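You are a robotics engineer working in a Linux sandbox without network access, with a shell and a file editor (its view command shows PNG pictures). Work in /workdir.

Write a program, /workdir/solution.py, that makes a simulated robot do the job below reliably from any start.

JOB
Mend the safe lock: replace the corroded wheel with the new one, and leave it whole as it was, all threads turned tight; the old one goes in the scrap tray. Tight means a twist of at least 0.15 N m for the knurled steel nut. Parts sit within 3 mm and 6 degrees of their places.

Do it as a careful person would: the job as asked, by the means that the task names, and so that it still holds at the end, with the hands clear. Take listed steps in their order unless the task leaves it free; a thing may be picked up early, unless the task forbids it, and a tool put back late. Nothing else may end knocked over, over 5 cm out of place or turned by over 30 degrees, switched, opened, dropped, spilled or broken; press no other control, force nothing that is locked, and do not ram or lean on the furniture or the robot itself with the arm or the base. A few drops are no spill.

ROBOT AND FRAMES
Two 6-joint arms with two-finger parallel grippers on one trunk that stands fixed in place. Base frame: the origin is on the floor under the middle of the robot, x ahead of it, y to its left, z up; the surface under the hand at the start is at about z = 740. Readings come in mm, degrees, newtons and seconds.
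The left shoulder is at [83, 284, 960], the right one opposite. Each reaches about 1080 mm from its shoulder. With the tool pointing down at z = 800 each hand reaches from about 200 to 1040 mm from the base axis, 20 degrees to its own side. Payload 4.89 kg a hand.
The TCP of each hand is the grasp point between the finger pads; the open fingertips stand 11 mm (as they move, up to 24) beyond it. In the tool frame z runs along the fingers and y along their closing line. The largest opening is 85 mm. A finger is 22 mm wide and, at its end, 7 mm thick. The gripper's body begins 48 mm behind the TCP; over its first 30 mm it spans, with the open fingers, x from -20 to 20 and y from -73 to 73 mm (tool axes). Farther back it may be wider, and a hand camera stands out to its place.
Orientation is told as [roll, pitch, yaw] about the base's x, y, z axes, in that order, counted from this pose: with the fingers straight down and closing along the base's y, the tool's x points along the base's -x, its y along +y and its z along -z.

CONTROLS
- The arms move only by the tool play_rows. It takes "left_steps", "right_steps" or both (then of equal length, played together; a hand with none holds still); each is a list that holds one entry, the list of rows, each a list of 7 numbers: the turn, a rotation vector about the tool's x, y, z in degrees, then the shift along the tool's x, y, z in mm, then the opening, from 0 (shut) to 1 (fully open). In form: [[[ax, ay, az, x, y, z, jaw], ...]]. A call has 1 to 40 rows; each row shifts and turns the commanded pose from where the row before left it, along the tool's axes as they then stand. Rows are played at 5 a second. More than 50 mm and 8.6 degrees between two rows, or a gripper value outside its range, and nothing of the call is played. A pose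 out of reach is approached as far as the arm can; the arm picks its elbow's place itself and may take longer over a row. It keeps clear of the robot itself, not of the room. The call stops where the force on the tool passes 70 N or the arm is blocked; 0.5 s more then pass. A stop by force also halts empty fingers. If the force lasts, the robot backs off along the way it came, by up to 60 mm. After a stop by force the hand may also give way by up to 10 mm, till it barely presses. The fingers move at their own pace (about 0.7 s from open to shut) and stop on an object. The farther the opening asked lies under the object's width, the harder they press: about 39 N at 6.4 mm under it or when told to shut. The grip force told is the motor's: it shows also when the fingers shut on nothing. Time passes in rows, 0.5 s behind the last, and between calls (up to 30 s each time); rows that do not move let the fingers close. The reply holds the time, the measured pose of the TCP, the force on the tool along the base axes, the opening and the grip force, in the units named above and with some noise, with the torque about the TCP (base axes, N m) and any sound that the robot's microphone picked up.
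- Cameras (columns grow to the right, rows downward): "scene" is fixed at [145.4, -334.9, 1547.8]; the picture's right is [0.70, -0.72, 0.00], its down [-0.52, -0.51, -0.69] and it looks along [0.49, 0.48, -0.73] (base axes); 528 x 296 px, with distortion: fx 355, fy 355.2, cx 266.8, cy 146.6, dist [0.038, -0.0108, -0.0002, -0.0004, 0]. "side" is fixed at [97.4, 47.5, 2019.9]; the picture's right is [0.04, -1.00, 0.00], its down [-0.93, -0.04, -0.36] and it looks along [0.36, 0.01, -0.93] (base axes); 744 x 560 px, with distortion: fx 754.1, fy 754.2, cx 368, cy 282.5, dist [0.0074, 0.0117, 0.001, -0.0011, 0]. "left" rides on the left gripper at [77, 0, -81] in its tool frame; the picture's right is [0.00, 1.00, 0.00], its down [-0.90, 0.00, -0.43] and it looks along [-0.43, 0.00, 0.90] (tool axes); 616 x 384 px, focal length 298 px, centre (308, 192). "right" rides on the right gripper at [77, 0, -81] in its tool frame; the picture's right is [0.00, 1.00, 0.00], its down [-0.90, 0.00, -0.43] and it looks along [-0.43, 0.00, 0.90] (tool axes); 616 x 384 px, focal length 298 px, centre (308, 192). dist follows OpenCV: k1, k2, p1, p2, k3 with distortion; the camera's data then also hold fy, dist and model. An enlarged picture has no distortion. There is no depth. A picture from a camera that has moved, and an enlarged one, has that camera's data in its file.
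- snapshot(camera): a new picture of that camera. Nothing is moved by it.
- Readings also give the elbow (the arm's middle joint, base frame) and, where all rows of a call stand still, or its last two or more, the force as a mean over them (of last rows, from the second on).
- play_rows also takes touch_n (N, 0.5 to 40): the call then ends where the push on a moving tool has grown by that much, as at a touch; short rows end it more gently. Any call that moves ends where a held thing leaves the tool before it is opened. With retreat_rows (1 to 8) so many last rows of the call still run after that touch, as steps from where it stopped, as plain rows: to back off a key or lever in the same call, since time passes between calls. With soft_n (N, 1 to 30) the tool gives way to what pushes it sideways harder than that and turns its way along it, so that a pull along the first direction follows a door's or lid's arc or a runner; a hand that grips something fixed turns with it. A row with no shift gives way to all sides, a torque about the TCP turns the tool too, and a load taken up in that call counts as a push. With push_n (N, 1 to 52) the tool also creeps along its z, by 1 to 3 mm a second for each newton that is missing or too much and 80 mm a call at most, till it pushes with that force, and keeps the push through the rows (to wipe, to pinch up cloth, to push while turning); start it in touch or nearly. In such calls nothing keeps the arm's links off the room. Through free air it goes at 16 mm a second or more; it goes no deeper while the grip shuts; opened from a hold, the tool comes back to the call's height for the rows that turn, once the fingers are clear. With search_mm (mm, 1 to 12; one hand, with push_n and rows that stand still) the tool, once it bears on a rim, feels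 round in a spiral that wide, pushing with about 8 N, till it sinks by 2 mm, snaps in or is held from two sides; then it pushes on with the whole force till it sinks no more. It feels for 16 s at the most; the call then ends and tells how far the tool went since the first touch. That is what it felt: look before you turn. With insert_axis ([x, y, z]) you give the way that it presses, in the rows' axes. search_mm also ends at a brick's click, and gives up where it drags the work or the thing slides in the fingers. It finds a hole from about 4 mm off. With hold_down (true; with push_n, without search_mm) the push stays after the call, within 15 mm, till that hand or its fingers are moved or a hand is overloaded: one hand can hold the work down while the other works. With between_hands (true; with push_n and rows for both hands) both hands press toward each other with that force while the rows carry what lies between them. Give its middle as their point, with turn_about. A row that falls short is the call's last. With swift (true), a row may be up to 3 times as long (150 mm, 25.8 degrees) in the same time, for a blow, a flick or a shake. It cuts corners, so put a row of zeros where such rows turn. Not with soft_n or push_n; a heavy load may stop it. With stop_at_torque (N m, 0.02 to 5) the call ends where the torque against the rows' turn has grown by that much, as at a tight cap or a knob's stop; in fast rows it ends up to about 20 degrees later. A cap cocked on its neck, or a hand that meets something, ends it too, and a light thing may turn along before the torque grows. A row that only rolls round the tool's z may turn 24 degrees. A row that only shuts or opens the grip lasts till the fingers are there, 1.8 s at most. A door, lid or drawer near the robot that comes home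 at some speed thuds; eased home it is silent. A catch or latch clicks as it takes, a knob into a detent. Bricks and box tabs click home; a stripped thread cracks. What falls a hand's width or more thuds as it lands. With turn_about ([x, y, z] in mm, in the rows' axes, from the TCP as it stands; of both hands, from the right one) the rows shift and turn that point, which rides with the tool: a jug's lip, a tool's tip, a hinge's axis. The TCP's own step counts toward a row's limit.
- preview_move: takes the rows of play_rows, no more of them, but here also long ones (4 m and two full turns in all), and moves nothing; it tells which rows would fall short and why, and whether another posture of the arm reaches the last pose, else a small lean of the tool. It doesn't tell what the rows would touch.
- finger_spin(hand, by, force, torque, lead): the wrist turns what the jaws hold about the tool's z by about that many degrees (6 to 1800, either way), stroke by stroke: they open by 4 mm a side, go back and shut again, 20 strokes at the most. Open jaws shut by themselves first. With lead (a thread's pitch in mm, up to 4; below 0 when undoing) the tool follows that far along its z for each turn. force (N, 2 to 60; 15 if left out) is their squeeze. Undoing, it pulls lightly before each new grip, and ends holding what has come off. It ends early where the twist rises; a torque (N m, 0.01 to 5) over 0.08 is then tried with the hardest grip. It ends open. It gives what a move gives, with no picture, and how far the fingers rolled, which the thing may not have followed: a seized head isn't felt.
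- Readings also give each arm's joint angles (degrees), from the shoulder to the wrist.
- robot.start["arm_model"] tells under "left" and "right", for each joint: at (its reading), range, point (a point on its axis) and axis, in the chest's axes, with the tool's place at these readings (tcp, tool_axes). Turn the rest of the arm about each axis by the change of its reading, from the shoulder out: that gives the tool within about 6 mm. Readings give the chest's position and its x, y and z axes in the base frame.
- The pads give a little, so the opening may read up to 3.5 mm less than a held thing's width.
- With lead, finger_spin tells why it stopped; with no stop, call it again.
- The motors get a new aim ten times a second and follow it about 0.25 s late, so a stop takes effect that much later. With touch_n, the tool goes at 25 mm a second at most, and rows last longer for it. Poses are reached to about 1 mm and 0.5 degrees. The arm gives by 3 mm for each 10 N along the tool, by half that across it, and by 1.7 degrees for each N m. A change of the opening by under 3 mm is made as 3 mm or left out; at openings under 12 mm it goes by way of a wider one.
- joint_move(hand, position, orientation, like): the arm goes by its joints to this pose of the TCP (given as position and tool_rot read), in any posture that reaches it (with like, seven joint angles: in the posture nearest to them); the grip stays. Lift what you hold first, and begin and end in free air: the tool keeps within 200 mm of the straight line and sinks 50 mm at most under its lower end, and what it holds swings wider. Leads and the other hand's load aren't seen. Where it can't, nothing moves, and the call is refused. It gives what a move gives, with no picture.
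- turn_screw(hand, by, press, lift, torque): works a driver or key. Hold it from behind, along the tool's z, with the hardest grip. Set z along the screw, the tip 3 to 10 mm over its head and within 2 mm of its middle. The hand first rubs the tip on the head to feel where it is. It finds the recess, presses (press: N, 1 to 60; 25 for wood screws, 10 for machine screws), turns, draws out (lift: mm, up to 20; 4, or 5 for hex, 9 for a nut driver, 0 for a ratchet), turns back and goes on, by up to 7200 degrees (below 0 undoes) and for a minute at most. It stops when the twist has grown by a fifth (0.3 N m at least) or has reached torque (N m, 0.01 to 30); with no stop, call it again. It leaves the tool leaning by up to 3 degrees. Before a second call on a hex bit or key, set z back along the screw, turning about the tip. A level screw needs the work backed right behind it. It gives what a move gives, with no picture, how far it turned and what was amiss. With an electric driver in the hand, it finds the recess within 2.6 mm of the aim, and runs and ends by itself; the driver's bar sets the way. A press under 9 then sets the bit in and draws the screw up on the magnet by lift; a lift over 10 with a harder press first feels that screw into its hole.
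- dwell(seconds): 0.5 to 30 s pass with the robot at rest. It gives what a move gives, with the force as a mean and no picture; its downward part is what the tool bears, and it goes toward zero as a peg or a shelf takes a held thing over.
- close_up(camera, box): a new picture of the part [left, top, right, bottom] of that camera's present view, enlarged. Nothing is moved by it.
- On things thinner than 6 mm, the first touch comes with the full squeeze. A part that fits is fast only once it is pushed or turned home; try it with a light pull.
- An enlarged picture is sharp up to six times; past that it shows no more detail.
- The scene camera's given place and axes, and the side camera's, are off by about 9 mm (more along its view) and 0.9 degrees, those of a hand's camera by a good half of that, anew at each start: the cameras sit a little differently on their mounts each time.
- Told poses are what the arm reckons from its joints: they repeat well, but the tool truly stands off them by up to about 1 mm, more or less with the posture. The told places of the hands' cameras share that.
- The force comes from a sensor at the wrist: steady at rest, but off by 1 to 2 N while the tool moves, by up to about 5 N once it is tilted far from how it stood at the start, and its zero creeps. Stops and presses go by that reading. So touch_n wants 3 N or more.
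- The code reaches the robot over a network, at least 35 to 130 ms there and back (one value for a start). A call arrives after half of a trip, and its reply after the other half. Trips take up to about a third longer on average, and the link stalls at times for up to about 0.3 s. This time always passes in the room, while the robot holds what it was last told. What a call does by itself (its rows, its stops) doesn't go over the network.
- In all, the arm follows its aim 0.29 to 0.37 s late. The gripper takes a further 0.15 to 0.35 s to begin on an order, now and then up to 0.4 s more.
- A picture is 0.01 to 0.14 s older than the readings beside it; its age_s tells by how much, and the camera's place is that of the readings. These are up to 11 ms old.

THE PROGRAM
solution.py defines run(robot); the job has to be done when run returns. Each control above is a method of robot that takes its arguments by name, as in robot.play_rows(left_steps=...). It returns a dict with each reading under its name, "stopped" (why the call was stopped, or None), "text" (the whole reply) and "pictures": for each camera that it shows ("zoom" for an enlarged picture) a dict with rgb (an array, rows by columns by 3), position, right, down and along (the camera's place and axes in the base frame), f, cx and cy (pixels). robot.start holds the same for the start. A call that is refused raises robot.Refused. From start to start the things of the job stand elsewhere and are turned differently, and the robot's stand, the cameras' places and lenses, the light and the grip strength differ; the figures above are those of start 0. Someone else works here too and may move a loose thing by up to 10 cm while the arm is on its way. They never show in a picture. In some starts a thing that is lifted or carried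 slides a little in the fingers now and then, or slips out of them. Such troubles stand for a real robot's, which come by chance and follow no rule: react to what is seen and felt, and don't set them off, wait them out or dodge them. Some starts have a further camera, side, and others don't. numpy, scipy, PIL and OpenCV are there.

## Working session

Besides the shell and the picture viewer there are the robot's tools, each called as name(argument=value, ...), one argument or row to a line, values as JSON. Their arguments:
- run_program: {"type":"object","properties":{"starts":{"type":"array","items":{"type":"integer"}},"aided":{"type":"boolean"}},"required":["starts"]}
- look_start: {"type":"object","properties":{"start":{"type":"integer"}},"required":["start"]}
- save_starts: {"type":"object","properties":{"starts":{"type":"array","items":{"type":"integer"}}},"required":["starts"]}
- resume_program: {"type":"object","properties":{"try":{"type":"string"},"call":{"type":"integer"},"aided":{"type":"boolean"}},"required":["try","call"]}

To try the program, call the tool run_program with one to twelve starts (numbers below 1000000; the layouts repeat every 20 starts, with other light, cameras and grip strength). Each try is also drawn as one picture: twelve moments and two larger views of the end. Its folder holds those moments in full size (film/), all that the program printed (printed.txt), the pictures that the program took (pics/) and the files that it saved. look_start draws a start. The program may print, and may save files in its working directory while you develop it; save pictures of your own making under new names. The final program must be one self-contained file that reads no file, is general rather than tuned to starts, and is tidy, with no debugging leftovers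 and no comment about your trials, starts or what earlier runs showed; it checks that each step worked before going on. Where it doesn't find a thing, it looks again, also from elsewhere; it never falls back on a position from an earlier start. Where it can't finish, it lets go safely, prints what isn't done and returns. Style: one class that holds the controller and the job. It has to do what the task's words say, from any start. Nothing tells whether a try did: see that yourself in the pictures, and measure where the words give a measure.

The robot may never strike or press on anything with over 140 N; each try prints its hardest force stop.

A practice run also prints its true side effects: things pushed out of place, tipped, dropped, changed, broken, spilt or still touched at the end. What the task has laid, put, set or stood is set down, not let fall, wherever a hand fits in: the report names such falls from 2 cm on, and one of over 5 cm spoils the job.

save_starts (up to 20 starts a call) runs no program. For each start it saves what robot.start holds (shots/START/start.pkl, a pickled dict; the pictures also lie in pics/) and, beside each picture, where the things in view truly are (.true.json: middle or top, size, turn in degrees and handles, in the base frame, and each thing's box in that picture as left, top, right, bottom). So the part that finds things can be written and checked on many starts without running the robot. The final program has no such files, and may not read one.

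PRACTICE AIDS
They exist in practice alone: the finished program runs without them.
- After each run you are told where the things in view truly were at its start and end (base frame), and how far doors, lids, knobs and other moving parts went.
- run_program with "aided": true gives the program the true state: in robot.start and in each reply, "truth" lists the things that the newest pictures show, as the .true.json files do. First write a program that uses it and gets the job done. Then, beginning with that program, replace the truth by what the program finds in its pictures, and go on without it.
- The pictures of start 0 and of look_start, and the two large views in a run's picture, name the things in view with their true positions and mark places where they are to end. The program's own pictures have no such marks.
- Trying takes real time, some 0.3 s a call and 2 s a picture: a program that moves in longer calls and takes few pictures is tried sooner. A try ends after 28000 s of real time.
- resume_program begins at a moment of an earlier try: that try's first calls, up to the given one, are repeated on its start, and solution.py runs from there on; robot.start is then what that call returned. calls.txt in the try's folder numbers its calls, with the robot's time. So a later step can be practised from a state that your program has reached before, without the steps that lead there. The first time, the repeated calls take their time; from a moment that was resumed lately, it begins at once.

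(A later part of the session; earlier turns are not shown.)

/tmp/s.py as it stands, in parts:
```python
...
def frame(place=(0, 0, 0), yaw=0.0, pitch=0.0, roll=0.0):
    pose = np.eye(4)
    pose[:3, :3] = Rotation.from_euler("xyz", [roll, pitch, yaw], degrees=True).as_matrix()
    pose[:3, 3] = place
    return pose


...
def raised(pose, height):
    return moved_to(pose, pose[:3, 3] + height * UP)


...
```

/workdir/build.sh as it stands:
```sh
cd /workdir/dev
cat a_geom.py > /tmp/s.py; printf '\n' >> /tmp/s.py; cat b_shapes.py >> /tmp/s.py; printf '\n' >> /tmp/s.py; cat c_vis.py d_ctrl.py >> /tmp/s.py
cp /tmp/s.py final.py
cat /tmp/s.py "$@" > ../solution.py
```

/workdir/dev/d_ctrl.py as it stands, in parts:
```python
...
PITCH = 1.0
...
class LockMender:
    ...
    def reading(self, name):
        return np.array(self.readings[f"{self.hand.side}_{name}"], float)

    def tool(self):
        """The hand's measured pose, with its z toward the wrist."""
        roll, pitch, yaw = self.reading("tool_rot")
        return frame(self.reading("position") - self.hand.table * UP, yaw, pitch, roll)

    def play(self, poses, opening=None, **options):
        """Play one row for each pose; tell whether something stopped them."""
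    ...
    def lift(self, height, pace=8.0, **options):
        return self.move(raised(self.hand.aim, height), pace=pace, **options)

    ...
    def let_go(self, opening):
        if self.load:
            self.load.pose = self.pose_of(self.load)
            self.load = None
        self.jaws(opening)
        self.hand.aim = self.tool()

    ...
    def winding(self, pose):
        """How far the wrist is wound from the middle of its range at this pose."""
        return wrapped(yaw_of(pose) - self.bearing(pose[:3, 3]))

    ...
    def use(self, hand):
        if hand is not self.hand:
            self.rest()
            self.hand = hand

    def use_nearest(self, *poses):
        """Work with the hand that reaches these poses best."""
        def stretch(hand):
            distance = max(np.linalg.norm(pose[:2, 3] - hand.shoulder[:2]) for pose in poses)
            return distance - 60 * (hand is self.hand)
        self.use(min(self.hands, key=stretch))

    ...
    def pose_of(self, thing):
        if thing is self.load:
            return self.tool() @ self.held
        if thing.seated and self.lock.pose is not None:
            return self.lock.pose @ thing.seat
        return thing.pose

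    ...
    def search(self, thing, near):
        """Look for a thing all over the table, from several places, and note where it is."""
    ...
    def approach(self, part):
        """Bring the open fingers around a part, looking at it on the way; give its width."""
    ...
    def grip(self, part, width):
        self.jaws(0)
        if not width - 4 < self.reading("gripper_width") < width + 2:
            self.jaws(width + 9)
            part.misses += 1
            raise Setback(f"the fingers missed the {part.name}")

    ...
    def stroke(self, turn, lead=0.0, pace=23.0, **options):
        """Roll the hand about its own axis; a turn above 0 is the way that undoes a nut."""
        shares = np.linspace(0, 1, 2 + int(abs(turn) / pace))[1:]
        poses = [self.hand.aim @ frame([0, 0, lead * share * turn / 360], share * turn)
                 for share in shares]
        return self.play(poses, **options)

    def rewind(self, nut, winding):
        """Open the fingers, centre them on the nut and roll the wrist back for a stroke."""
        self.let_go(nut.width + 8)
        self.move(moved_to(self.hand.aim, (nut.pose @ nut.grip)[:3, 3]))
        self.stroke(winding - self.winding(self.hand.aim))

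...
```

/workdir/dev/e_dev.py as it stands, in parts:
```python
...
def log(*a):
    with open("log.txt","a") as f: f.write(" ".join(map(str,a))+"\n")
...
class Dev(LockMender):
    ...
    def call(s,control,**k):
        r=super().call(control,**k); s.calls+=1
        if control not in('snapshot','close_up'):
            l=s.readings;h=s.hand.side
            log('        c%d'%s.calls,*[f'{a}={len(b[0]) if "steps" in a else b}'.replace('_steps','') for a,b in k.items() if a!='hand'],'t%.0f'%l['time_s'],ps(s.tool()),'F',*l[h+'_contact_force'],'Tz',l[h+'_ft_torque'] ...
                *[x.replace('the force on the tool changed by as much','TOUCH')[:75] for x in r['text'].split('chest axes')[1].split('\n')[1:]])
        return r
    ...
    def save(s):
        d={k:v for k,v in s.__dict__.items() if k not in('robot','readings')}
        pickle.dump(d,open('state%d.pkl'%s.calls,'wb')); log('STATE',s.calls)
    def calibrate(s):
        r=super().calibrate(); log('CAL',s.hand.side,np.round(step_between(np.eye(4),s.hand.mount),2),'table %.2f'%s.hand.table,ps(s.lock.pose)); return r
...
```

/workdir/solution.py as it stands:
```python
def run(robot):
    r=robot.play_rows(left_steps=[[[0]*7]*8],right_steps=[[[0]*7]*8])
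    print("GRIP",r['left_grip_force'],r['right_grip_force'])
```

run_program(
  starts=[6,10,11,12,13,14,15,16,17,18,19],
  aided=true,
)

```text
start 6: the program ran to its end; ended at 3 s after 1 calls; force stops 0; side effects: none; picture: runs/012_start6/film.png
truly, at the start (base frame, mm): wheel middle [593.0, 223.0, 761.0], turned -90.0 degrees; safe lock cover middle [735.0, 20.0, 784.0], turned -90.0 degrees; knurled steel nut middle [762.0, 62.0, 809.0], turned -90.0 degrees; knurled steel nut middle [708.0, -22.0, 809.0], turned -90.0 degrees; scrap top [705.0, -237.0, 744.0], turned -121.0 degrees; safe lock parts board middle [658.0, 297.0, 748.0], turned -90.0 degrees; scrap tray middle [705.0, -237.0, 752.0], turned -121.0 degrees; safe lock plate middle [735.0, 20.0, 775.0], turned -90.0 degrees; safe lock leaflet middle [952.0, -3.0, 873.0], turned -87.0 degrees
truly, at the end (base frame, mm): wheel middle [593.0, 223.0, 761.0], turned -90.0 degrees; safe lock cover middle [735.0, 20.0, 784.0], turned -90.0 degrees; knurled steel nut middle [762.0, 62.0, 809.0], turned -90.0 degrees; knurled steel nut middle [708.0, -22.0, 809.0], turned -90.0 degrees; scrap top [705.0, -237.0, 744.0], turned -121.0 degrees; safe lock parts board middle [658.0, 297.0, 748.0], turned -90.0 degrees; scrap tray middle [705.0, -237.0, 752.0], turned -121.0 degrees; safe lock plate middle [735.0, 20.0, 775.0], turned -90.0 degrees; safe lock leaflet middle [952.0, -3.0, 873.0], turned -87.0 degrees
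GRIP 20.7 23.1

start 10: the program ran to its end; ended at 3 s after 1 calls; force stops 0; side effects: none; picture: runs/012_start10/film.png
truly, at the start (base frame, mm): wheel middle [524.0, 194.0, 761.0], turned -62.0 degrees; safe lock cover middle [635.0, 20.0, 784.0], turned -90.0 degrees; knurled steel nut middle [662.0, 62.0, 809.0], turned -90.0 degrees; knurled steel nut middle [608.0, -22.0, 809.0], turned -90.0 degrees; scrap top [645.0, -223.0, 744.0], turned -103.0 degrees; safe lock parts board middle [546.0, 291.0, 748.0], turned -62.0 degrees; scrap tray middle [645.0, -223.0, 752.0], turned -103.0 degrees; safe lock plate middle [635.0, 20.0, 775.0], turned -90.0 degrees
truly, at the end (base frame, mm): wheel middle [524.0, 194.0, 761.0], turned -62.0 degrees; safe lock cover middle [635.0, 20.0, 784.0], turned -90.0 degrees; knurled steel nut middle [662.0, 62.0, 809.0], turned -90.0 degrees; knurled steel nut middle [608.0, -22.0, 809.0], turned -90.0 degrees; scrap top [645.0, -223.0, 744.0], turned -103.0 degrees; safe lock parts board middle [546.0, 291.0, 748.0], turned -62.0 degrees; scrap tray middle [645.0, -223.0, 752.0], turned -103.0 degrees; safe lock plate middle [635.0, 20.0, 775.0], turned -90.0 degrees
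GRIP 28.5 29.3

start 11: the program ran to its end; ended at 3 s after 1 calls; force stops 0; side effects: none; picture: runs/012_start11/film.png
truly, at the start (base frame, mm): wheel middle [589.0, 250.0, 761.0], turned -77.0 degrees; safe lock cover middle [685.0, 70.0, 784.0], turned -90.0 degrees; knurled steel nut middle [712.0, 112.0, 809.0], turned -90.0 degrees; knurled steel nut middle [658.0, 28.0, 809.0], turned -90.0 degrees; scrap top [711.0, -159.0, 744.0], turned -104.0 degrees; scrap tray middle [711.0, -159.0, 752.0], turned -104.0 degrees; safe lock parts board middle [636.0, 338.0, 748.0], turned -77.0 degrees; safe lock plate middle [685.0, 70.0, 775.0], turned -90.0 degrees; safe lock leaflet middle [902.0, 62.0, 873.0], turned -91.0 degrees
truly, at the end (base frame, mm): wheel middle [589.0, 250.0, 761.0], turned -77.0 degrees; safe lock cover middle [685.0, 70.0, 784.0], turned -90.0 degrees; knurled steel nut middle [712.0, 112.0, 809.0], turned -90.0 degrees; knurled steel nut middle [658.0, 28.0, 809.0], turned -90.0 degrees; scrap top [711.0, -159.0, 744.0], turned -104.0 degrees; scrap tray middle [711.0, -159.0, 752.0], turned -104.0 degrees; safe lock parts board middle [636.0, 338.0, 748.0], turned -77.0 degrees; safe lock plate middle [685.0, 70.0, 775.0], turned -90.0 degrees; safe lock leaflet middle [902.0, 62.0, 873.0], turned -91.0 degrees
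GRIP 19.4 19.2

start 12: the program ran to its end; ended at 3 s after 1 calls; force stops 0; side effects: none; picture: runs/012_start12/film.png
truly, at the start (base frame, mm): wheel middle [480.0, 174.0, 761.0], turned -97.0 degrees; safe lock cover middle [635.0, -30.0, 784.0], turned -90.0 degrees; knurled steel nut middle [662.0, 12.0, 809.0], turned -90.0 degrees; knurled steel nut middle [608.0, -72.0, 809.0], turned -90.0 degrees; scrap top [549.0, -215.0, 744.0], turned -63.0 degrees; safe lock parts board middle [554.0, 241.0, 748.0], turned -97.0 degrees; scrap tray middle [549.0, -215.0, 752.0], turned -63.0 degrees; safe lock leaflet middle [846.0, -11.0, 873.0], turned -86.0 degrees; safe lock plate middle [635.0, -30.0, 775.0], turned -90.0 degrees
truly, at the end (base frame, mm): wheel middle [480.0, 174.0, 761.0], turned -97.0 degrees; safe lock cover middle [635.0, -30.0, 784.0], turned -90.0 degrees; knurled steel nut middle [662.0, 12.0, 809.0], turned -90.0 degrees; knurled steel nut middle [608.0, -72.0, 809.0], turned -90.0 degrees; scrap top [549.0, -215.0, 744.0], turned -63.0 degrees; safe lock parts board middle [554.0, 241.0, 748.0], turned -97.0 degrees; scrap tray middle [549.0, -215.0, 752.0], turned -63.0 degrees; safe lock leaflet middle [846.0, -11.0, 873.0], turned -86.0 degrees; safe lock plate middle [635.0, -30.0, 775.0], turned -90.0 degrees
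GRIP 24.6 22.1

start 13: the program ran to its end; ended at 3 s after 1 calls; force stops 0; side effects: none; picture: runs/012_start13/film.png
truly, at the start (base frame, mm): wheel middle [566.0, 210.0, 761.0], turned -74.0 degrees; safe lock cover middle [685.0, 70.0, 784.0], turned -90.0 degrees; knurled steel nut middle [712.0, 112.0, 809.0], turned -90.0 degrees; knurled steel nut middle [658.0, 28.0, 809.0], turned -90.0 degrees; scrap top [708.0, -164.0, 744.0], turned -76.0 degrees; scrap tray middle [708.0, -164.0, 752.0], turned -76.0 degrees; safe lock parts board middle [609.0, 300.0, 748.0], turned -74.0 degrees; safe lock plate middle [685.0, 70.0, 775.0], turned -90.0 degrees
truly, at the end (base frame, mm): wheel middle [566.0, 210.0, 761.0], turned -74.0 degrees; safe lock cover middle [685.0, 70.0, 784.0], turned -90.0 degrees; knurled steel nut middle [712.0, 112.0, 809.0], turned -90.0 degrees; knurled steel nut middle [658.0, 28.0, 809.0], turned -90.0 degrees; scrap top [708.0, -164.0, 744.0], turned -76.0 degrees; scrap tray middle [708.0, -164.0, 752.0], turned -76.0 degrees; safe lock parts board middle [609.0, 300.0, 748.0], turned -74.0 degrees; safe lock plate middle [685.0, 70.0, 775.0], turned -90.0 degrees
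GRIP 29.6 29.8

start 14: the program ran to its end; ended at 3 s after 1 calls; force stops 0; side effects: none; picture: runs/012_start14/film.png
truly, at the start (base frame, mm): wheel middle [600.0, 194.0, 761.0], turned -95.0 degrees; safe lock cover middle [735.0, 20.0, 784.0], turned -90.0 degrees; knurled steel nut middle [762.0, 62.0, 809.0], turned -90.0 degrees; knurled steel nut middle [708.0, -22.0, 809.0], turned -90.0 degrees; scrap top [702.0, -207.0, 744.0], turned -120.0 degrees; scrap tray middle [702.0, -207.0, 752.0], turned -120.0 degrees; safe lock parts board middle [671.0, 264.0, 748.0], turned -95.0 degrees; safe lock plate middle [735.0, 20.0, 775.0], turned -90.0 degrees
truly, at the end (base frame, mm): wheel middle [600.0, 194.0, 761.0], turned -95.0 degrees; safe lock cover middle [735.0, 20.0, 784.0], turned -90.0 degrees; knurled steel nut middle [762.0, 62.0, 809.0], turned -90.0 degrees; knurled steel nut middle [708.0, -22.0, 809.0], turned -90.0 degrees; scrap top [702.0, -207.0, 744.0], turned -120.0 degrees; scrap tray middle [702.0, -207.0, 752.0], turned -120.0 degrees; safe lock parts board middle [671.0, 264.0, 748.0], turned -95.0 degrees; safe lock plate middle [735.0, 20.0, 775.0], turned -90.0 degrees
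GRIP 22.6 21.7

start 15: the program ran to its end; ended at 3 s after 1 calls; force stops 0; side effects: none; picture: runs/012_start15/film.png
truly, at the start (base frame, mm): wheel middle [591.0, 202.0, 761.0], turned -91.0 degrees; safe lock cover middle [685.0, 70.0, 784.0], turned -90.0 degrees; knurled steel nut middle [712.0, 112.0, 809.0], turned -90.0 degrees; knurled steel nut middle [658.0, 28.0, 809.0], turned -90.0 degrees; scrap top [678.0, -152.0, 744.0], turned -97.0 degrees; safe lock parts board middle [657.0, 277.0, 748.0], turned -91.0 degrees; scrap tray middle [678.0, -152.0, 752.0], turned -97.0 degrees; safe lock plate middle [685.0, 70.0, 775.0], turned -90.0 degrees; safe lock leaflet middle [908.0, 108.0, 873.0], turned -92.0 degrees
truly, at the end (base frame, mm): wheel middle [591.0, 202.0, 761.0], turned -91.0 degrees; safe lock cover middle [685.0, 70.0, 784.0], turned -90.0 degrees; knurled steel nut middle [712.0, 112.0, 809.0], turned -90.0 degrees; knurled steel nut middle [658.0, 28.0, 809.0], turned -90.0 degrees; scrap top [678.0, -152.0, 744.0], turned -97.0 degrees; safe lock parts board middle [657.0, 277.0, 748.0], turned -91.0 degrees; scrap tray middle [678.0, -152.0, 752.0], turned -97.0 degrees; safe lock plate middle [685.0, 70.0, 775.0], turned -90.0 degrees; safe lock leaflet middle [908.0, 108.0, 873.0], turned -92.0 degrees
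GRIP 17.2 15.1

start 16: the program ran to its end; ended at 3 s after 1 calls; force stops 0; side effects: none; picture: runs/012_start16/film.png
truly, at the start (base frame, mm): wheel middle [523.0, 173.0, 761.0], turned -85.0 degrees; safe lock cover middle [635.0, -30.0, 784.0], turned -90.0 degrees; knurled steel nut middle [662.0, 12.0, 809.0], turned -90.0 degrees; knurled steel nut middle [608.0, -72.0, 809.0], turned -90.0 degrees; scrap top [665.0, -286.0, 744.0], turned -118.0 degrees; safe lock parts board middle [582.0, 253.0, 748.0], turned -85.0 degrees; safe lock plate middle [635.0, -30.0, 775.0], turned -90.0 degrees; scrap tray middle [665.0, -286.0, 752.0], turned -118.0 degrees; safe lock leaflet middle [858.0, -23.0, 873.0], turned -88.0 degrees
truly, at the end (base frame, mm): wheel middle [523.0, 173.0, 761.0], turned -85.0 degrees; safe lock cover middle [635.0, -30.0, 784.0], turned -90.0 degrees; knurled steel nut middle [662.0, 12.0, 809.0], turned -90.0 degrees; knurled steel nut middle [608.0, -72.0, 809.0], turned -90.0 degrees; scrap top [665.0, -286.0, 744.0], turned -118.0 degrees; safe lock parts board middle [582.0, 253.0, 748.0], turned -85.0 degrees; safe lock plate middle [635.0, -30.0, 775.0], turned -90.0 degrees; scrap tray middle [665.0, -286.0, 752.0], turned -118.0 degrees; safe lock leaflet middle [858.0, -23.0, 873.0], turned -88.0 degrees
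GRIP 30.5 24.2

start 17: the program ran to its end; ended at 3 s after 1 calls; force stops 0; side effects: none; picture: runs/012_start17/film.png
truly, at the start (base frame, mm): wheel middle [512.0, 362.0, 761.0], turned -122.0 degrees; safe lock cover middle [685.0, 120.0, 784.0], turned -90.0 degrees; knurled steel nut middle [712.0, 162.0, 809.0], turned -90.0 degrees; knurled steel nut middle [658.0, 78.0, 809.0], turned -90.0 degrees; scrap top [707.0, -86.0, 744.0], turned -81.0 degrees; safe lock parts board middle [607.0, 392.0, 748.0], turned -122.0 degrees; scrap tray middle [707.0, -86.0, 752.0], turned -81.0 degrees; safe lock plate middle [685.0, 120.0, 775.0], turned -90.0 degrees; safe lock leaflet middle [902.0, 86.0, 873.0], turned -94.0 degrees
truly, at the end (base frame, mm): wheel middle [512.0, 362.0, 761.0], turned -122.0 degrees; safe lock cover middle [685.0, 120.0, 784.0], turned -90.0 degrees; knurled steel nut middle [712.0, 162.0, 809.0], turned -90.0 degrees; knurled steel nut middle [658.0, 78.0, 809.0], turned -90.0 degrees; scrap top [707.0, -86.0, 744.0], turned -81.0 degrees; safe lock parts board middle [607.0, 392.0, 748.0], turned -122.0 degrees; scrap tray middle [707.0, -86.0, 752.0], turned -81.0 degrees; safe lock plate middle [685.0, 120.0, 775.0], turned -90.0 degrees; safe lock leaflet middle [902.0, 86.0, 873.0], turned -94.0 degrees
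GRIP 22.1 22.7

start 18: the program ran to its end; ended at 4 s after 1 calls; force stops 0; side effects: none; picture: runs/012_start18/film.png
truly, at the start (base frame, mm): wheel middle [541.0, 83.0, 761.0], turned -74.0 degrees; safe lock cover middle [635.0, -80.0, 784.0], turned -90.0 degrees; knurled steel nut middle [662.0, -38.0, 809.0], turned -90.0 degrees; knurled steel nut middle [608.0, -122.0, 809.0], turned -90.0 degrees; scrap top [550.0, -303.0, 744.0], turned -109.0 degrees; scrap tray middle [550.0, -303.0, 752.0], turned -109.0 degrees; safe lock parts board middle [583.0, 173.0, 748.0], turned -74.0 degrees; safe lock plate middle [635.0, -80.0, 775.0], turned -90.0 degrees; safe lock leaflet middle [857.0, -86.0, 873.0], turned -85.0 degrees
truly, at the end (base frame, mm): wheel middle [541.0, 83.0, 761.0], turned -74.0 degrees; safe lock cover middle [635.0, -80.0, 784.0], turned -90.0 degrees; knurled steel nut middle [662.0, -38.0, 809.0], turned -90.0 degrees; knurled steel nut middle [608.0, -122.0, 809.0], turned -90.0 degrees; scrap top [550.0, -303.0, 744.0], turned -109.0 degrees; scrap tray middle [550.0, -303.0, 752.0], turned -109.0 degrees; safe lock parts board middle [583.0, 173.0, 748.0], turned -74.0 degrees; safe lock plate middle [635.0, -80.0, 775.0], turned -90.0 degrees; safe lock leaflet middle [857.0, -86.0, 873.0], turned -85.0 degrees
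GRIP 17.7 20.3

start 19: the program ran to its end; ended at 3 s after 1 calls; force stops 0; side effects: none; picture: runs/012_start19/film.png
truly, at the start (base frame, mm): wheel middle [583.0, 131.0, 761.0], turned -66.0 degrees; safe lock cover middle [685.0, -30.0, 784.0], turned -90.0 degrees; knurled steel nut middle [712.0, 12.0, 809.0], turned -90.0 degrees; knurled steel nut middle [658.0, -72.0, 809.0], turned -90.0 degrees; scrap top [616.0, -252.0, 744.0], turned -98.0 degrees; safe lock parts board middle [613.0, 226.0, 748.0], turned -66.0 degrees; scrap tray middle [616.0, -252.0, 752.0], turned -98.0 degrees; safe lock plate middle [685.0, -30.0, 775.0], turned -90.0 degrees
truly, at the end (base frame, mm): wheel middle [583.0, 131.0, 761.0], turned -66.0 degrees; safe lock cover middle [685.0, -30.0, 784.0], turned -90.0 degrees; knurled steel nut middle [712.0, 12.0, 809.0], turned -90.0 degrees; knurled steel nut middle [658.0, -72.0, 809.0], turned -90.0 degrees; scrap top [616.0, -252.0, 744.0], turned -98.0 degrees; safe lock parts board middle [613.0, 226.0, 748.0], turned -66.0 degrees; scrap tray middle [616.0, -252.0, 752.0], turned -98.0 degrees; safe lock plate middle [685.0, -30.0, 775.0], turned -90.0 degrees
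GRIP 19.7 19.9
```

```bash
cd /workdir && cat > dev/x_torque.py <<'EOF'
def _mend(s):
    s.use(s.hands[1]); s.search(s.lock,np.array([620.0,0,0])); s.use_nearest(s.lock.pose); s.calibrate()
    nut=s.nuts[0]; s.approach(nut); nut.pose=s.pose_of(nut); base=nut.pose
    s.save()
    for dz in (0,-2,2):
        nut.pose=raised(base,dz)
        for pace in (3,12):
            log('== dz',dz,'pace',pace)
            for tq in (0.13,0.16,0.19,0.22,0.26,0.32):
                s.rewind(nut,0); s.grip(nut,22)
                st=s.stroke(-48,pace=pace,stop_at_torque=tq)
                log('RESULT',dz,pace,tq,st,s.reading('ft_torque')[2],s.reading('grip_force'),round(s.winding(s.tool())))
                if not st: break
    s.let_go(30); s.lift(30)
Dev.mend=_mend
EOF
sh build.sh e_dev.py x_torque.py
```

```text
(no output)
```

run_program(
  starts=[15,1,18,11,2],
  aided=true,
)

```text
start 15: the program ran to its end; ended at 250 s after 174 calls; force stops 0; side effects: none; picture: runs/013_start15/film.png
truly, at the start (base frame, mm): wheel middle [591.0, 202.0, 761.0], turned -91.0 degrees; safe lock cover middle [685.0, 70.0, 784.0], turned -90.0 degrees; knurled steel nut middle [712.0, 112.0, 809.0], turned -90.0 degrees; knurled steel nut middle [658.0, 28.0, 809.0], turned -90.0 degrees; scrap top [678.0, -152.0, 744.0], turned -97.0 degrees; safe lock parts board middle [657.0, 277.0, 748.0], turned -91.0 degrees; scrap tray middle [678.0, -152.0, 752.0], turned -97.0 degrees; safe lock plate middle [685.0, 70.0, 775.0], turned -90.0 degrees; safe lock leaflet middle [908.0, 108.0, 873.0], turned -92.0 degrees
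truly, at the end (base frame, mm): wheel middle [591.0, 202.0, 761.0], turned -91.0 degrees; safe lock cover middle [685.0, 70.0, 784.0], turned -90.0 degrees; knurled steel nut middle [712.0, 112.0, 809.0], turned -90.0 degrees; knurled steel nut middle [658.0, 28.0, 809.0], turned -103.0 degrees; scrap top [678.0, -152.0, 744.0], turned -97.0 degrees; safe lock parts board middle [657.0, 277.0, 748.0], turned -91.0 degrees; scrap tray middle [678.0, -152.0, 752.0], turned -97.0 degrees
The lock is mended and shut, and the corroded wheel lies in the scrap tray.

start 1: the program ran to its end; ended at 203 s after 143 calls; force stops 0; side effects: none; picture: runs/013_start1/film.png
truly, at the start (base frame, mm): wheel middle [573.0, 139.0, 761.0], turned -102.0 degrees; safe lock cover middle [735.0, -80.0, 784.0], turned -90.0 degrees; knurled steel nut middle [762.0, -38.0, 809.0], turned -90.0 degrees; knurled steel nut middle [708.0, -122.0, 809.0], turned -90.0 degrees; scrap top [734.0, -285.0, 744.0], turned -58.0 degrees; scrap tray middle [734.0, -285.0, 752.0], turned -58.0 degrees; safe lock parts board middle [652.0, 199.0, 748.0], turned -102.0 degrees; safe lock plate middle [735.0, -80.0, 775.0], turned -90.0 degrees
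truly, at the end (base frame, mm): wheel middle [573.0, 139.0, 761.0], turned -102.0 degrees; safe lock cover middle [735.0, -80.0, 784.0], turned -90.0 degrees; knurled steel nut middle [762.0, -38.0, 809.0], turned -90.0 degrees; knurled steel nut middle [708.0, -122.0, 809.0], turned -100.0 degrees; scrap top [734.0, -285.0, 744.0], turned -58.0 degrees; scrap tray middle [734.0, -285.0, 752.0], turned -58.0 degrees; safe lock parts board middle [652.0, 199.0, 748.0], turned -102.0 degrees
The lock is mended and shut, and the corroded wheel lies in the scrap tray.

start 18: the program ran to its end; ended at 235 s after 158 calls; force stops 0; side effects: none; picture: runs/013_start18/film.png
truly, at the start (base frame, mm): wheel middle [541.0, 83.0, 761.0], turned -74.0 degrees; safe lock cover middle [635.0, -80.0, 784.0], turned -90.0 degrees; knurled steel nut middle [662.0, -38.0, 809.0], turned -90.0 degrees; knurled steel nut middle [608.0, -122.0, 809.0], turned -90.0 degrees; scrap top [550.0, -303.0, 744.0], turned -109.0 degrees; scrap tray middle [550.0, -303.0, 752.0], turned -109.0 degrees; safe lock parts board middle [583.0, 173.0, 748.0], turned -74.0 degrees; safe lock plate middle [635.0, -80.0, 775.0], turned -90.0 degrees; safe lock leaflet middle [857.0, -86.0, 873.0], turned -85.0 degrees
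truly, at the end (base frame, mm): wheel middle [541.0, 83.0, 761.0], turned -74.0 degrees; safe lock cover middle [635.0, -80.0, 784.0], turned -90.0 degrees; knurled steel nut middle [662.0, -38.0, 809.0], turned -90.0 degrees; knurled steel nut middle [608.0, -122.0, 809.0], turned -109.0 degrees; scrap top [550.0, -303.0, 744.0], turned -109.0 degrees; scrap tray middle [550.0, -303.0, 752.0], turned -109.0 degrees; safe lock parts board middle [583.0, 173.0, 748.0], turned -74.0 degrees
The lock is mended and shut, and the corroded wheel lies in the scrap tray.

start 11: the program ran to its end; ended at 261 s after 179 calls; force stops 0; side effects: none; picture: runs/013_start11/film.png
truly, at the start (base frame, mm): wheel middle [589.0, 250.0, 761.0], turned -77.0 degrees; safe lock cover middle [685.0, 70.0, 784.0], turned -90.0 degrees; knurled steel nut middle [712.0, 112.0, 809.0], turned -90.0 degrees; knurled steel nut middle [658.0, 28.0, 809.0], turned -90.0 degrees; scrap top [711.0, -159.0, 744.0], turned -104.0 degrees; scrap tray middle [711.0, -159.0, 752.0], turned -104.0 degrees; safe lock parts board middle [636.0, 338.0, 748.0], turned -77.0 degrees; safe lock plate middle [685.0, 70.0, 775.0], turned -90.0 degrees; safe lock leaflet middle [902.0, 62.0, 873.0], turned -91.0 degrees
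truly, at the end (base frame, mm): wheel middle [589.0, 250.0, 761.0], turned -77.0 degrees; safe lock cover middle [685.0, 70.0, 784.0], turned -90.0 degrees; knurled steel nut middle [712.0, 112.0, 809.0], turned -90.0 degrees; knurled steel nut middle [658.0, 28.0, 809.0], turned -111.0 degrees; scrap top [711.0, -159.0, 744.0], turned -104.0 degrees; safe lock parts board middle [636.0, 338.0, 748.0], turned -77.0 degrees; scrap tray middle [711.0, -159.0, 752.0], turned -104.0 degrees
The lock is mended and shut, and the corroded wheel lies in the scrap tray.

start 2: the program ran to its end; ended at 289 s after 204 calls; force stops 0; side effects: none; picture: runs/013_start2/film.png
truly, at the start (base frame, mm): wheel middle [541.0, 236.0, 761.0], turned -89.0 degrees; safe lock cover middle [685.0, 70.0, 784.0], turned -90.0 degrees; knurled steel nut middle [712.0, 112.0, 809.0], turned -90.0 degrees; knurled steel nut middle [658.0, 28.0, 809.0], turned -90.0 degrees; scrap top [675.0, -123.0, 744.0], turned -127.0 degrees; safe lock parts board middle [605.0, 313.0, 748.0], turned -89.0 degrees; scrap tray middle [675.0, -123.0, 752.0], turned -127.0 degrees; safe lock leaflet middle [897.0, 112.0, 873.0], turned -86.0 degrees; safe lock plate middle [685.0, 70.0, 775.0], turned -90.0 degrees
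truly, at the end (base frame, mm): wheel middle [541.0, 236.0, 761.0], turned -89.0 degrees; safe lock cover middle [685.0, 70.0, 784.0], turned -90.0 degrees; knurled steel nut middle [712.0, 112.0, 809.0], turned -90.0 degrees; knurled steel nut middle [658.0, 28.0, 809.0], turned -106.0 degrees; scrap top [675.0, -123.0, 744.0], turned -127.0 degrees; safe lock parts board middle [605.0, 313.0, 748.0], turned -89.0 degrees; scrap tray middle [675.0, -123.0, 752.0], turned -127.0 degrees
The lock is mended and shut, and the corroded wheel lies in the scrap tray.
```

```bash
cd /workdir && for s in 15 1 18 11 2; do echo start $s; grep -h "RESULT\|STATE" runs/013_start$s/log.txt | cut -c7- | tr '\n' ';'; echo; done
```

```text
start 15
21; 0 3 0.13 True -0.11 20.9 -4; 0 3 0.16 True -0.12 20.6 -1; 0 3 0.19 True -0.15 20.4 -1; 0 3 0.22 True -0.12 20.7 -4; 0 3 0.26 False 0.12 21.3 -48; 0 12 0.13 True -0.12 20.6 -4; 0 12 0.16 True -0.12 20.1 -4; 0 12 0.19 True -0.1 20.4 -5; 0 12 0.22 True -0.05 21.0 -7; 0 12 0.26 False 0.14 20.7 -48; -2 3 0.13 True -0.17 20.4 -2; -2 3 0.16 True -0.18 21.2 -2; -2 3 0.19 True -0.1 21.3 -5; -2 3 0.22 True -0.12 21.2 -5; -2 3 0.26 False 0.12 21.3 -48; -2 12 0.13 True -0.18 20.6 -3; -2 12 0.16 True -0.16 20.7 -5; -2 12 0.19 True -0.13 20.6 -6; -2 12 0.22 True -0.09 20.6 -8; -2 12 0.26 False 0.12 21.0 -48; 2 3 0.13 True -0.15 20.3 -3; 2 3 0.16 True -0.14 20.4 -4; 2 3 0.19 True -0.08 21.2 -6; 2 3 0.22 True -0.09 21.1 -6; 2 3 0.26 True -0.04 20.6 -8; 2 3 0.32 False 0.13 21.1 -47; 2 12 0.13 True -0.12 20.9 -6; 2 12 0.16 True -0.1 21.1 -7; 2 12 0.19 True -0.05 20.7 -8; 2 12 0.22 False 0.11 20.6 -48;
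start 1
20; 0 3 0.13 True -0.09 20.0 -1; 0 3 0.16 True -0.09 19.8 -5; 0 3 0.19 True -0.09 19.3 -7; 0 3 0.22 False 0.11 19.9 -48; 0 12 0.13 True -0.08 19.7 -8; 0 12 0.16 True -0.07 19.6 -9; 0 12 0.19 True -0.04 19.4 -40; 0 12 0.22 False 0.1 19.7 -48; -2 3 0.13 True -0.12 19.7 -8; -2 3 0.16 True 0.02 19.8 -9; -2 3 0.19 True -0.08 20.0 -10; -2 3 0.22 False 0.08 19.6 -48; -2 12 0.13 True -0.11 19.4 -9; -2 12 0.16 True -0.09 19.7 -10; -2 12 0.19 True -0.07 20.6 -12; -2 12 0.22 False 0.08 19.9 -48; 2 3 0.13 True -0.11 19.4 -9; 2 3 0.16 True -0.06 20.3 -11; 2 3 0.19 True -0.05 19.4 -12; 2 3 0.22 False 0.1 19.7 -48; 2 12 0.13 True -0.02 19.6 -13; 2 12 0.16 True -0.02 19.6 -13; 2 12 0.19 True -0.03 20.1 -14; 2 12 0.22 False 0.11 20.4 -48;
start 18
20; 0 3 0.13 True -0.08 24.7 -2; 0 3 0.16 True -0.04 24.9 -8; 0 3 0.19 True -0.04 24.9 -11; 0 3 0.22 False 0.22 24.8 -48; 0 12 0.13 True -0.13 24.6 -13; 0 12 0.16 True -0.05 25.0 -15; 0 12 0.19 True -0.07 24.6 -15; 0 12 0.22 True -0.06 24.3 -16; 0 12 0.26 False 0.19 25.0 -47; -2 3 0.13 True -0.07 24.2 -15; -2 3 0.16 True -0.02 24.8 -18; -2 3 0.19 True -0.03 25.0 -18; -2 3 0.22 False 0.18 25.0 -48; -2 12 0.13 True -0.08 24.7 -16; -2 12 0.16 True -0.07 24.4 -17; -2 12 0.19 True -0.07 25.1 -19; -2 12 0.22 False 0.08 24.7 -48; 2 3 0.13 True -0.07 24.3 -22; 2 3 0.16 True -0.09 25.2 -1; 2 3 0.19 True -0.01 25.1 -23; 2 3 0.22 True -0.01 25.3 -23; 2 3 0.26 False 0.06 24.9 -48; 2 12 0.13 True -0.08 24.3 -22; 2 12 0.16 True -0.02 24.5 -23; 2 12 0.19 True 0.02 24.7 -25; 2 12 0.22 True -0.03 24.7 -26; 2 12 0.26 False 0.05 24.9 -48;
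start 11
21; 0 3 0.13 True -0.06 23.6 -4; 0 3 0.16 True -0.07 23.8 -3; 0 3 0.19 True -0.07 23.7 -4; 0 3 0.22 True -0.06 23.7 -5; 0 3 0.26 False 0.12 23.5 -48; 0 12 0.13 True -0.12 23.5 -3; 0 12 0.16 True -0.08 23.6 -5; 0 12 0.19 True -0.06 23.5 -5; 0 12 0.22 True -0.01 23.0 -6; 0 12 0.26 False 0.13 23.6 -47; -2 3 0.13 True -0.15 23.7 -3; -2 3 0.16 True -0.1 23.7 -5; -2 3 0.19 True -0.09 23.9 -6; -2 3 0.22 True -0.07 23.4 -7; -2 3 0.26 False 0.11 23.7 -48; -2 12 0.13 True -0.12 24.2 -4; -2 12 0.16 True -0.12 23.7 -5; -2 12 0.19 True -0.09 23.6 -7; -2 12 0.22 True -0.05 23.6 -8; -2 12 0.26 True -0.03 23.9 -46; -2 12 0.32 False 0.2 23.9 -47; 2 3 0.13 True -0.13 23.5 -12; 2 3 0.16 True -0.1 23.9 -12; 2 3 0.19 True -0.03 23.9 -46; 2 3 0.22 True -0.04 24.0 -15; 2 3 0.26 False 0.24 23.5 -47; 2 12 0.13 True -0.12 24.1 -14; 2 12 0.16 True 0.0 23.7 -17; 2 12 0.19 True -0.04 23.0 -16; 2 12 0.22 True -0.05 24.0 -16; 2 12 0.26 False 0.23 23.7 -48;
start 2
21; 0 3 0.13 True -0.08 27.5 -4; 0 3 0.16 True -0.12 28.4 -1; 0 3 0.19 True -0.11 27.6 -2; 0 3 0.22 True -0.1 27.7 -4; 0 3 0.26 True -0.04 27.9 -7; 0 3 0.32 False 0.14 27.4 -48; 0 12 0.13 True -0.16 28.2 -5; 0 12 0.16 True -0.12 28.4 -5; 0 12 0.19 True -0.13 27.6 -6; 0 12 0.22 True -0.09 28.1 -7; 0 12 0.26 True -0.01 27.8 -10; 0 12 0.32 False 0.15 27.8 -48; -2 3 0.13 True -0.15 27.5 -4; -2 3 0.16 True -0.15 27.7 -5; -2 3 0.19 True -0.11 27.6 -7; -2 3 0.22 True -0.06 27.8 -9; -2 3 0.26 True -0.05 27.7 -10; -2 3 0.32 False 0.16 27.8 -48; -2 12 0.13 True -0.18 28.0 -5; -2 12 0.16 True -0.14 27.1 -7; -2 12 0.19 True -0.08 27.4 -9; -2 12 0.22 True -0.09 28.0 -9; -2 12 0.26 True -0.05 27.7 -11; -2 12 0.32 False 0.15 28.2 -48; 2 3 0.13 True -0.18 27.5 -5; 2 3 0.16 True -0.15 27.5 -6; 2 3 0.19 True -0.13 27.6 -7; 2 3 0.22 True -0.09 27.5 -9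; 2 3 0.26 True -0.07 27.6 -10; 2 3 0.32 False 0.17 28.1 -48; 2 12 0.13 True -0.14 27.6 -7; 2 12 0.16 True -0.13 27.7 -8; 2 12 0.19 True -0.09 28.4 -11; 2 12 0.22 True -0.08 27.8 -10; 2 12 0.26 True -0.05 27.4 -13; 2 12 0.32 False 0.16 27.9 -48;
```

```bash
cd /workdir && cat > dev/x_torque.py <<'EOF'
def _mend(s):
    s.use(s.hands[1]); s.search(s.lock,np.array([620.0,0,0])); s.use_nearest(s.lock.pose); s.calibrate()
    nut=s.nuts[0]; s.approach(nut); nut.pose=s.pose_of(nut)
    log('TRUTH',s.readings['truth'])
    def rep(tag):
        T=[t for t in s.readings['truth'] if 'nut' in str(t.get('name'))]
        log('RESULT',tag,'wind %.1f'%s.winding(s.tool()),'T',s.reading('ft_torque')[2],[ [v for k,v in t.items() if 'turn' in k or 'yaw' in k] for t in T])
    def step(d): s.play([s.hand.aim@frame(yaw=d)])
    s.rewind(nut,0); rep('open'); s.grip(nut,22); rep('gripped')
    for k in range(14): step(2); rep('loosen')
    for k in range(34): step(-2); rep('tighten')
    s.rewind(nut,0); rep('open'); s.grip(nut,22)
    for k in range(10): step(5); rep('loosen')
    s.stroke(60); rep('loose')
    for tq in (0.16,0.25):
        s.rewind(nut,60)
        r=s.call("finger_spin", hand=s.hand.side, by=180, force=30, torque=tq, lead=PITCH); s.let_go(30); rep('spin %s %s'%(tq,r['text'].split('fingers rolled')[1][:90].replace('\n',' ')))
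        s.rewind(nut,0); s.grip(nut,22); s.stroke(90); rep('loose')
    for tq,pace in ((0.16,2),(0.16,6),(0.1,15),(0.25,2)):
        s.rewind(nut,60); s.grip(nut,22)
        st=s.stroke(-160,pace=pace,stop_at_torque=tq); rep('stop %s %s %s'%(tq,pace,st))
        s.rewind(nut,0); s.grip(nut,22); s.stroke(70); rep('loose')
    s.let_go(30); s.lift(30)
Dev.mend=_mend
EOF
sh build.sh e_dev.py x_torque.py
```

```text
(no output)
```

run_program(
  starts=[4,1],
  aided=true,
)

```text
start 4: the program ran to its end; ended at 257 s after 152 calls; force stops 0; side effects: none; picture: runs/014_start4/film.png
truly, at the start (base frame, mm): wheel middle [493.0, 208.0, 761.0], turned -82.0 degrees; safe lock cover middle [635.0, 20.0, 784.0], turned -90.0 degrees; knurled steel nut middle [662.0, 62.0, 809.0], turned -90.0 degrees; knurled steel nut middle [608.0, -22.0, 809.0], turned -90.0 degrees; scrap top [638.0, -196.0, 744.0], turned -123.0 degrees; scrap tray middle [638.0, -196.0, 752.0], turned -123.0 degrees; safe lock plate middle [635.0, 20.0, 775.0], turned -90.0 degrees; safe lock parts board middle [547.0, 291.0, 748.0], turned -82.0 degrees; safe lock leaflet middle [867.0, 37.0, 873.0], turned -86.0 degrees
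truly, at the end (base frame, mm): wheel middle [493.0, 208.0, 761.0], turned -82.0 degrees; safe lock cover middle [635.0, 20.0, 784.0], turned -90.0 degrees; knurled steel nut middle [662.0, 62.0, 809.0], turned -90.0 degrees; knurled steel nut middle [608.0, -22.0, 809.0], turned -43.0 degrees; scrap top [638.0, -196.0, 744.0], turned -123.0 degrees; safe lock parts board middle [547.0, 291.0, 748.0], turned -82.0 degrees; scrap tray middle [638.0, -196.0, 752.0], turned -123.0 degrees
The lock is mended and shut, and the corroded wheel lies in the scrap tray.

start 1: the program ran to its end; ended at 237 s after 152 calls; force stops 0; side effects: none; picture: runs/014_start1/film.png
truly, at the start (base frame, mm): wheel middle [573.0, 139.0, 761.0], turned -102.0 degrees; safe lock cover middle [735.0, -80.0, 784.0], turned -90.0 degrees; knurled steel nut middle [762.0, -38.0, 809.0], turned -90.0 degrees; knurled steel nut middle [708.0, -122.0, 809.0], turned -90.0 degrees; scrap top [734.0, -285.0, 744.0], turned -58.0 degrees; scrap tray middle [734.0, -285.0, 752.0], turned -58.0 degrees; safe lock parts board middle [652.0, 199.0, 748.0], turned -102.0 degrees; safe lock plate middle [735.0, -80.0, 775.0], turned -90.0 degrees
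truly, at the end (base frame, mm): wheel middle [573.0, 139.0, 761.0], turned -102.0 degrees; safe lock cover middle [735.0, -80.0, 784.0], turned -90.0 degrees; knurled steel nut middle [762.0, -38.0, 809.0], turned -90.0 degrees; knurled steel nut middle [708.0, -122.0, 809.0], turned -51.0 degrees; scrap top [734.0, -285.0, 744.0], turned -58.0 degrees; scrap tray middle [734.0, -285.0, 752.0], turned -58.0 degrees; safe lock parts board middle [652.0, 199.0, 748.0], turned -102.0 degrees
The lock is mended and shut, and the corroded wheel lies in the scrap tray.
```

```bash
cd /workdir && grep -h TRUTH runs/014_start4/log.txt | cut -c1-500; for s in 4 1; do echo start $s; grep -h "RESULT" runs/014_start$s/log.txt | cut -c8- | sed 's/wind //; s/[][]//g; s/tighten/t/; s/loosen/l/' | tr '\n' ';'; echo; done
```

```text
TRUTH [{'name': 'wheel', 'centre': [493.0, 208.0, 761.0], 'size': [52.0, 52.0, 9.0], 'yaw': -82.0, 'tilt': 0, 'foot_top_z': [757.0, 766.0]}, {'name': 'safe lock cover', 'centre': [635.0, 20.0, 784.0], 'size': [106.0, 76.0, 64.0], 'yaw': -90.0, 'tilt': 0, 'foot_top_z': [752.0, 816.0]}, {'name': 'knurled steel nut', 'centre': [662.0, 62.0, 809.0], 'size': [22.0, 22.0, 13.0], 'yaw': -90.0, 'tilt': 0, 'foot_top_z': [802.0, 815.0]}, {'name': 'knurled steel nut', 'centre': [608.0, -22.0, 809.0], 'size
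start 4
open -0.2 T -0.01 -90.0, -90.0;gripped -0.3 T -0.05 -90.0, -90.0;l 1.6 T -0.09 -90.0, -88.0;l 3.6 T -0.05 -90.0, -86.0;l 5.8 T -0.05 -90.0, -84.0;l 7.8 T 0.01 -90.0, -82.0;l 9.9 T -0.02 -90.0, -80.0;l 11.9 T 0.0 -90.0, -78.0;l 13.7 T -0.03 -90.0, -76.0;l 15.9 T -0.02 -90.0, -74.0;l 18.0 T -0.03 -90.0, -71.0;l 19.7 T -0.03 -90.0, -70.0;l 21.7 T -0.01 -90.0, -68.0;l 23.8 T -0.04 -90.0, -66.0;l 25.8 T -0.02 -90.0, -64.0;l 27.8 T -0.02 -90.0, -62.0;t 25.8 T 0.03 -90.0, -64.0;t 24.0 T 0.03 -90.0, -65.0;t 21.9 T 0.02 -90.0, -67.0;t 20.0 T 0.01 -90.0, -69.0;t 17.9 T 0.02 -90.0, -71.0;t 15.9 T 0.02 -90.0, -73.0;t 13.8 T 0.03 -90.0, -76.0;t 11.8 T 0.01 -90.0, -78.0;t 9.7 T 0.03 -90.0, -80.0;t 7.9 T -0.01 -90.0, -81.0;t 5.8 T 0.03 -90.0, -83.0;t 3.8 T 0.02 -90.0, -85.0;t 1.8 T 0.08 -90.0, -87.0;t -0.1 T 0.11 -90.0, -88.0;t -2.1 T 0.12 -90.0, -90.0;t -4.1 T 0.08 -90.0, -90.0;t -5.9 T 0.07 -90.0, -90.0;t -8.0 T 0.1 -90.0, -91.0;t -9.9 T 0.12 -90.0, -92.0;t -11.9 T 0.15 -90.0, -93.0;t -13.8 T 0.12 -90.0, -95.0;t -15.7 T 0.18 -90.0, -96.0;t -17.8 T 0.19 -90.0, -98.0;t -19.7 T 0.23 -90.0, -99.0;t -21.7 T 0.22 -90.0, -100.0;t -23.6 T 0.24 -90.0, -102.0;t -25.5 T 0.31 -90.0, -103.0;t -27.5 T 0.24 -90.0, -105.0;t -29.8 T 0.26 -90.0, -106.0;t -31.4 T 0.33 -90.0, -107.0;t -33.6 T 0.31 -90.0, -109.0;t -35.5 T 0.32 -90.0, -110.0;t -37.6 T 0.32 -90.0, -110.0;t -39.7 T 0.28 -90.0, -111.0;open 0.2 T 0.0 -90.0, -111.0;l 4.6 T -0.26 -90.0, -108.0;l 9.6 T -0.16 -90.0, -103.0;l 14.8 T -0.17 -90.0, -98.0;l 19.8 T -0.13 -90.0, -93.0;l 25.0 T -0.09 -90.0, -88.0;l 30.1 T -0.06 -90.0, -83.0;l 35.2 T -0.04 -90.0, -77.0;l 40.1 T -0.03 -90.0, -73.0;l 45.2 T -0.02 -90.0, -67.0;l 50.3 T -0.03 -90.0, -62.0;loose 110.2 T -0.02 -90.0, -2.0;spin 0.16 : 105.0 strokes: 3 stopped: the twist at the wrist rose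 to the torque asked for 10.0 T -0.01 -90.0, -100.0;loose 89.8 T -0.03 -90.0, -17.0;spin 0.25 : 81.0 strokes: 3 stopped: the twist at the wrist rose to the torque asked for -33.3 T -0.01 -90.0, -112.0;loose 89.8 T -0.03 -90.0, -23.0;stop 0.16 2 True -10.6 T -0.1 -90.0, -92.0;loose 70.1 T -0.03 -90.0, -22.0;stop 0.16 6 True -12.3 T -0.13 -90.0, -93.0;loose 70.2 T -0.03 -90.0, -23.0;stop 0.1 15 True -11.6 T -0.12 -90.0, -91.0;loose 69.9 T -0.03 -90.0, -21.0;stop 0.25 2 False -99.8 T 0.33 -90.0, -113.0;loose 69.8 T -0.03 -90.0, -43.0;
start 1
open 0.0 T -0.02 -90.0, -90.0;gripped -0.1 T -0.01 -90.0, -90.0;l 1.8 T -0.09 -90.0, -88.0;l 3.8 T -0.05 -90.0, -86.0;l 6.0 T -0.06 -90.0, -84.0;l 8.0 T -0.06 -90.0, -82.0;l 9.9 T -0.02 -90.0, -80.0;l 11.8 T -0.03 -90.0, -78.0;l 13.9 T -0.02 -90.0, -76.0;l 16.1 T -0.01 -90.0, -74.0;l 18.0 T -0.02 -90.0, -72.0;l 19.8 T -0.02 -90.0, -70.0;l 21.9 T -0.04 -90.0, -68.0;l 24.0 T -0.03 -90.0, -66.0;l 25.9 T -0.04 -90.0, -64.0;l 27.8 T -0.04 -90.0, -62.0;t 26.1 T 0.0 -90.0, -64.0;t 23.9 T 0.01 -90.0, -66.0;t 22.0 T 0.01 -90.0, -68.0;t 20.2 T 0.02 -90.0, -70.0;t 18.0 T 0.02 -90.0, -72.0;t 16.2 T 0.01 -90.0, -74.0;t 14.0 T 0.0 -90.0, -76.0;t 11.9 T 0.01 -90.0, -78.0;t 10.2 T 0.0 -90.0, -80.0;t 8.1 T 0.02 -90.0, -82.0;t 6.2 T 0.06 -90.0, -84.0;t 4.3 T 0.08 -90.0, -86.0;t 2.2 T 0.09 -90.0, -88.0;t 0.2 T 0.08 -90.0, -90.0;t -1.6 T 0.1 -90.0, -92.0;t -3.7 T 0.14 -90.0, -93.0;t -5.7 T 0.16 -90.0, -95.0;t -7.6 T 0.15 -90.0, -96.0;t -9.8 T 0.07 -90.0, -97.0;t -11.5 T 0.16 -90.0, -99.0;t -13.7 T 0.22 -90.0, -100.0;t -15.5 T 0.12 -90.0, -100.0;t -17.5 T 0.14 -90.0, -100.0;t -19.5 T 0.14 -90.0, -100.0;t -21.9 T 0.12 -90.0, -101.0;t -23.5 T 0.1 -90.0, -101.0;t -25.7 T 0.09 -90.0, -101.0;t -27.7 T 0.07 -90.0, -101.0;t -29.7 T 0.05 -90.0, -101.0;t -31.6 T 0.05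 -90.0, -101.0;t -33.8 T 0.01 -90.0, -101.0;t -36.0 T -0.01 -90.0, -101.0;t -37.9 T 0.06 -90.0, -101.0;t -39.7 T 0.1 -90.0, -101.0;open 0.1 T -0.01 -90.0, -101.0;l 4.4 T -0.09 -90.0, -101.0;l 9.7 T -0.08 -90.0, -101.0;l 14.9 T -0.04 -90.0, -101.0;l 19.6 T -0.09 -90.0, -101.0;l 24.5 T -0.22 -90.0, -100.0;l 29.7 T -0.14 -90.0, -95.0;l 34.7 T -0.09 -90.0, -90.0;l 39.6 T -0.1 -90.0, -85.0;l 44.6 T -0.05 -90.0, -80.0;l 49.6 T -0.03 -90.0, -75.0;loose 110.0 T -0.04 -90.0, -15.0;spin 0.16 : 83.0 strokes: 3 stopped: the twist at the wrist rose to the torque asked for -40.2 T -0.03 -90.0, -99.0;loose 90.3 T -0.01 -90.0, -32.0;spin 0.25 : 180.0 strokes: 2 -120.0 T -0.01 -90.0, -100.0;loose 89.8 T -0.01 -90.0, -33.0;stop 0.16 2 True -4.0 T -0.05 -90.0, -94.0;loose 70.2 T -0.02 -90.0, -24.0;stop 0.16 6 True -35.4 T -0.17 -90.0, -97.0;loose 69.9 T -0.04 -90.0, -52.0;stop 0.1 15 True 21.5 T -0.05 -90.0, -80.0;loose 70.4 T -0.03 -90.0, -9.0;stop 0.25 2 False -100.0 T 0.11 -90.0, -99.0;loose 69.9 T -0.03 -90.0, -52.0;
```

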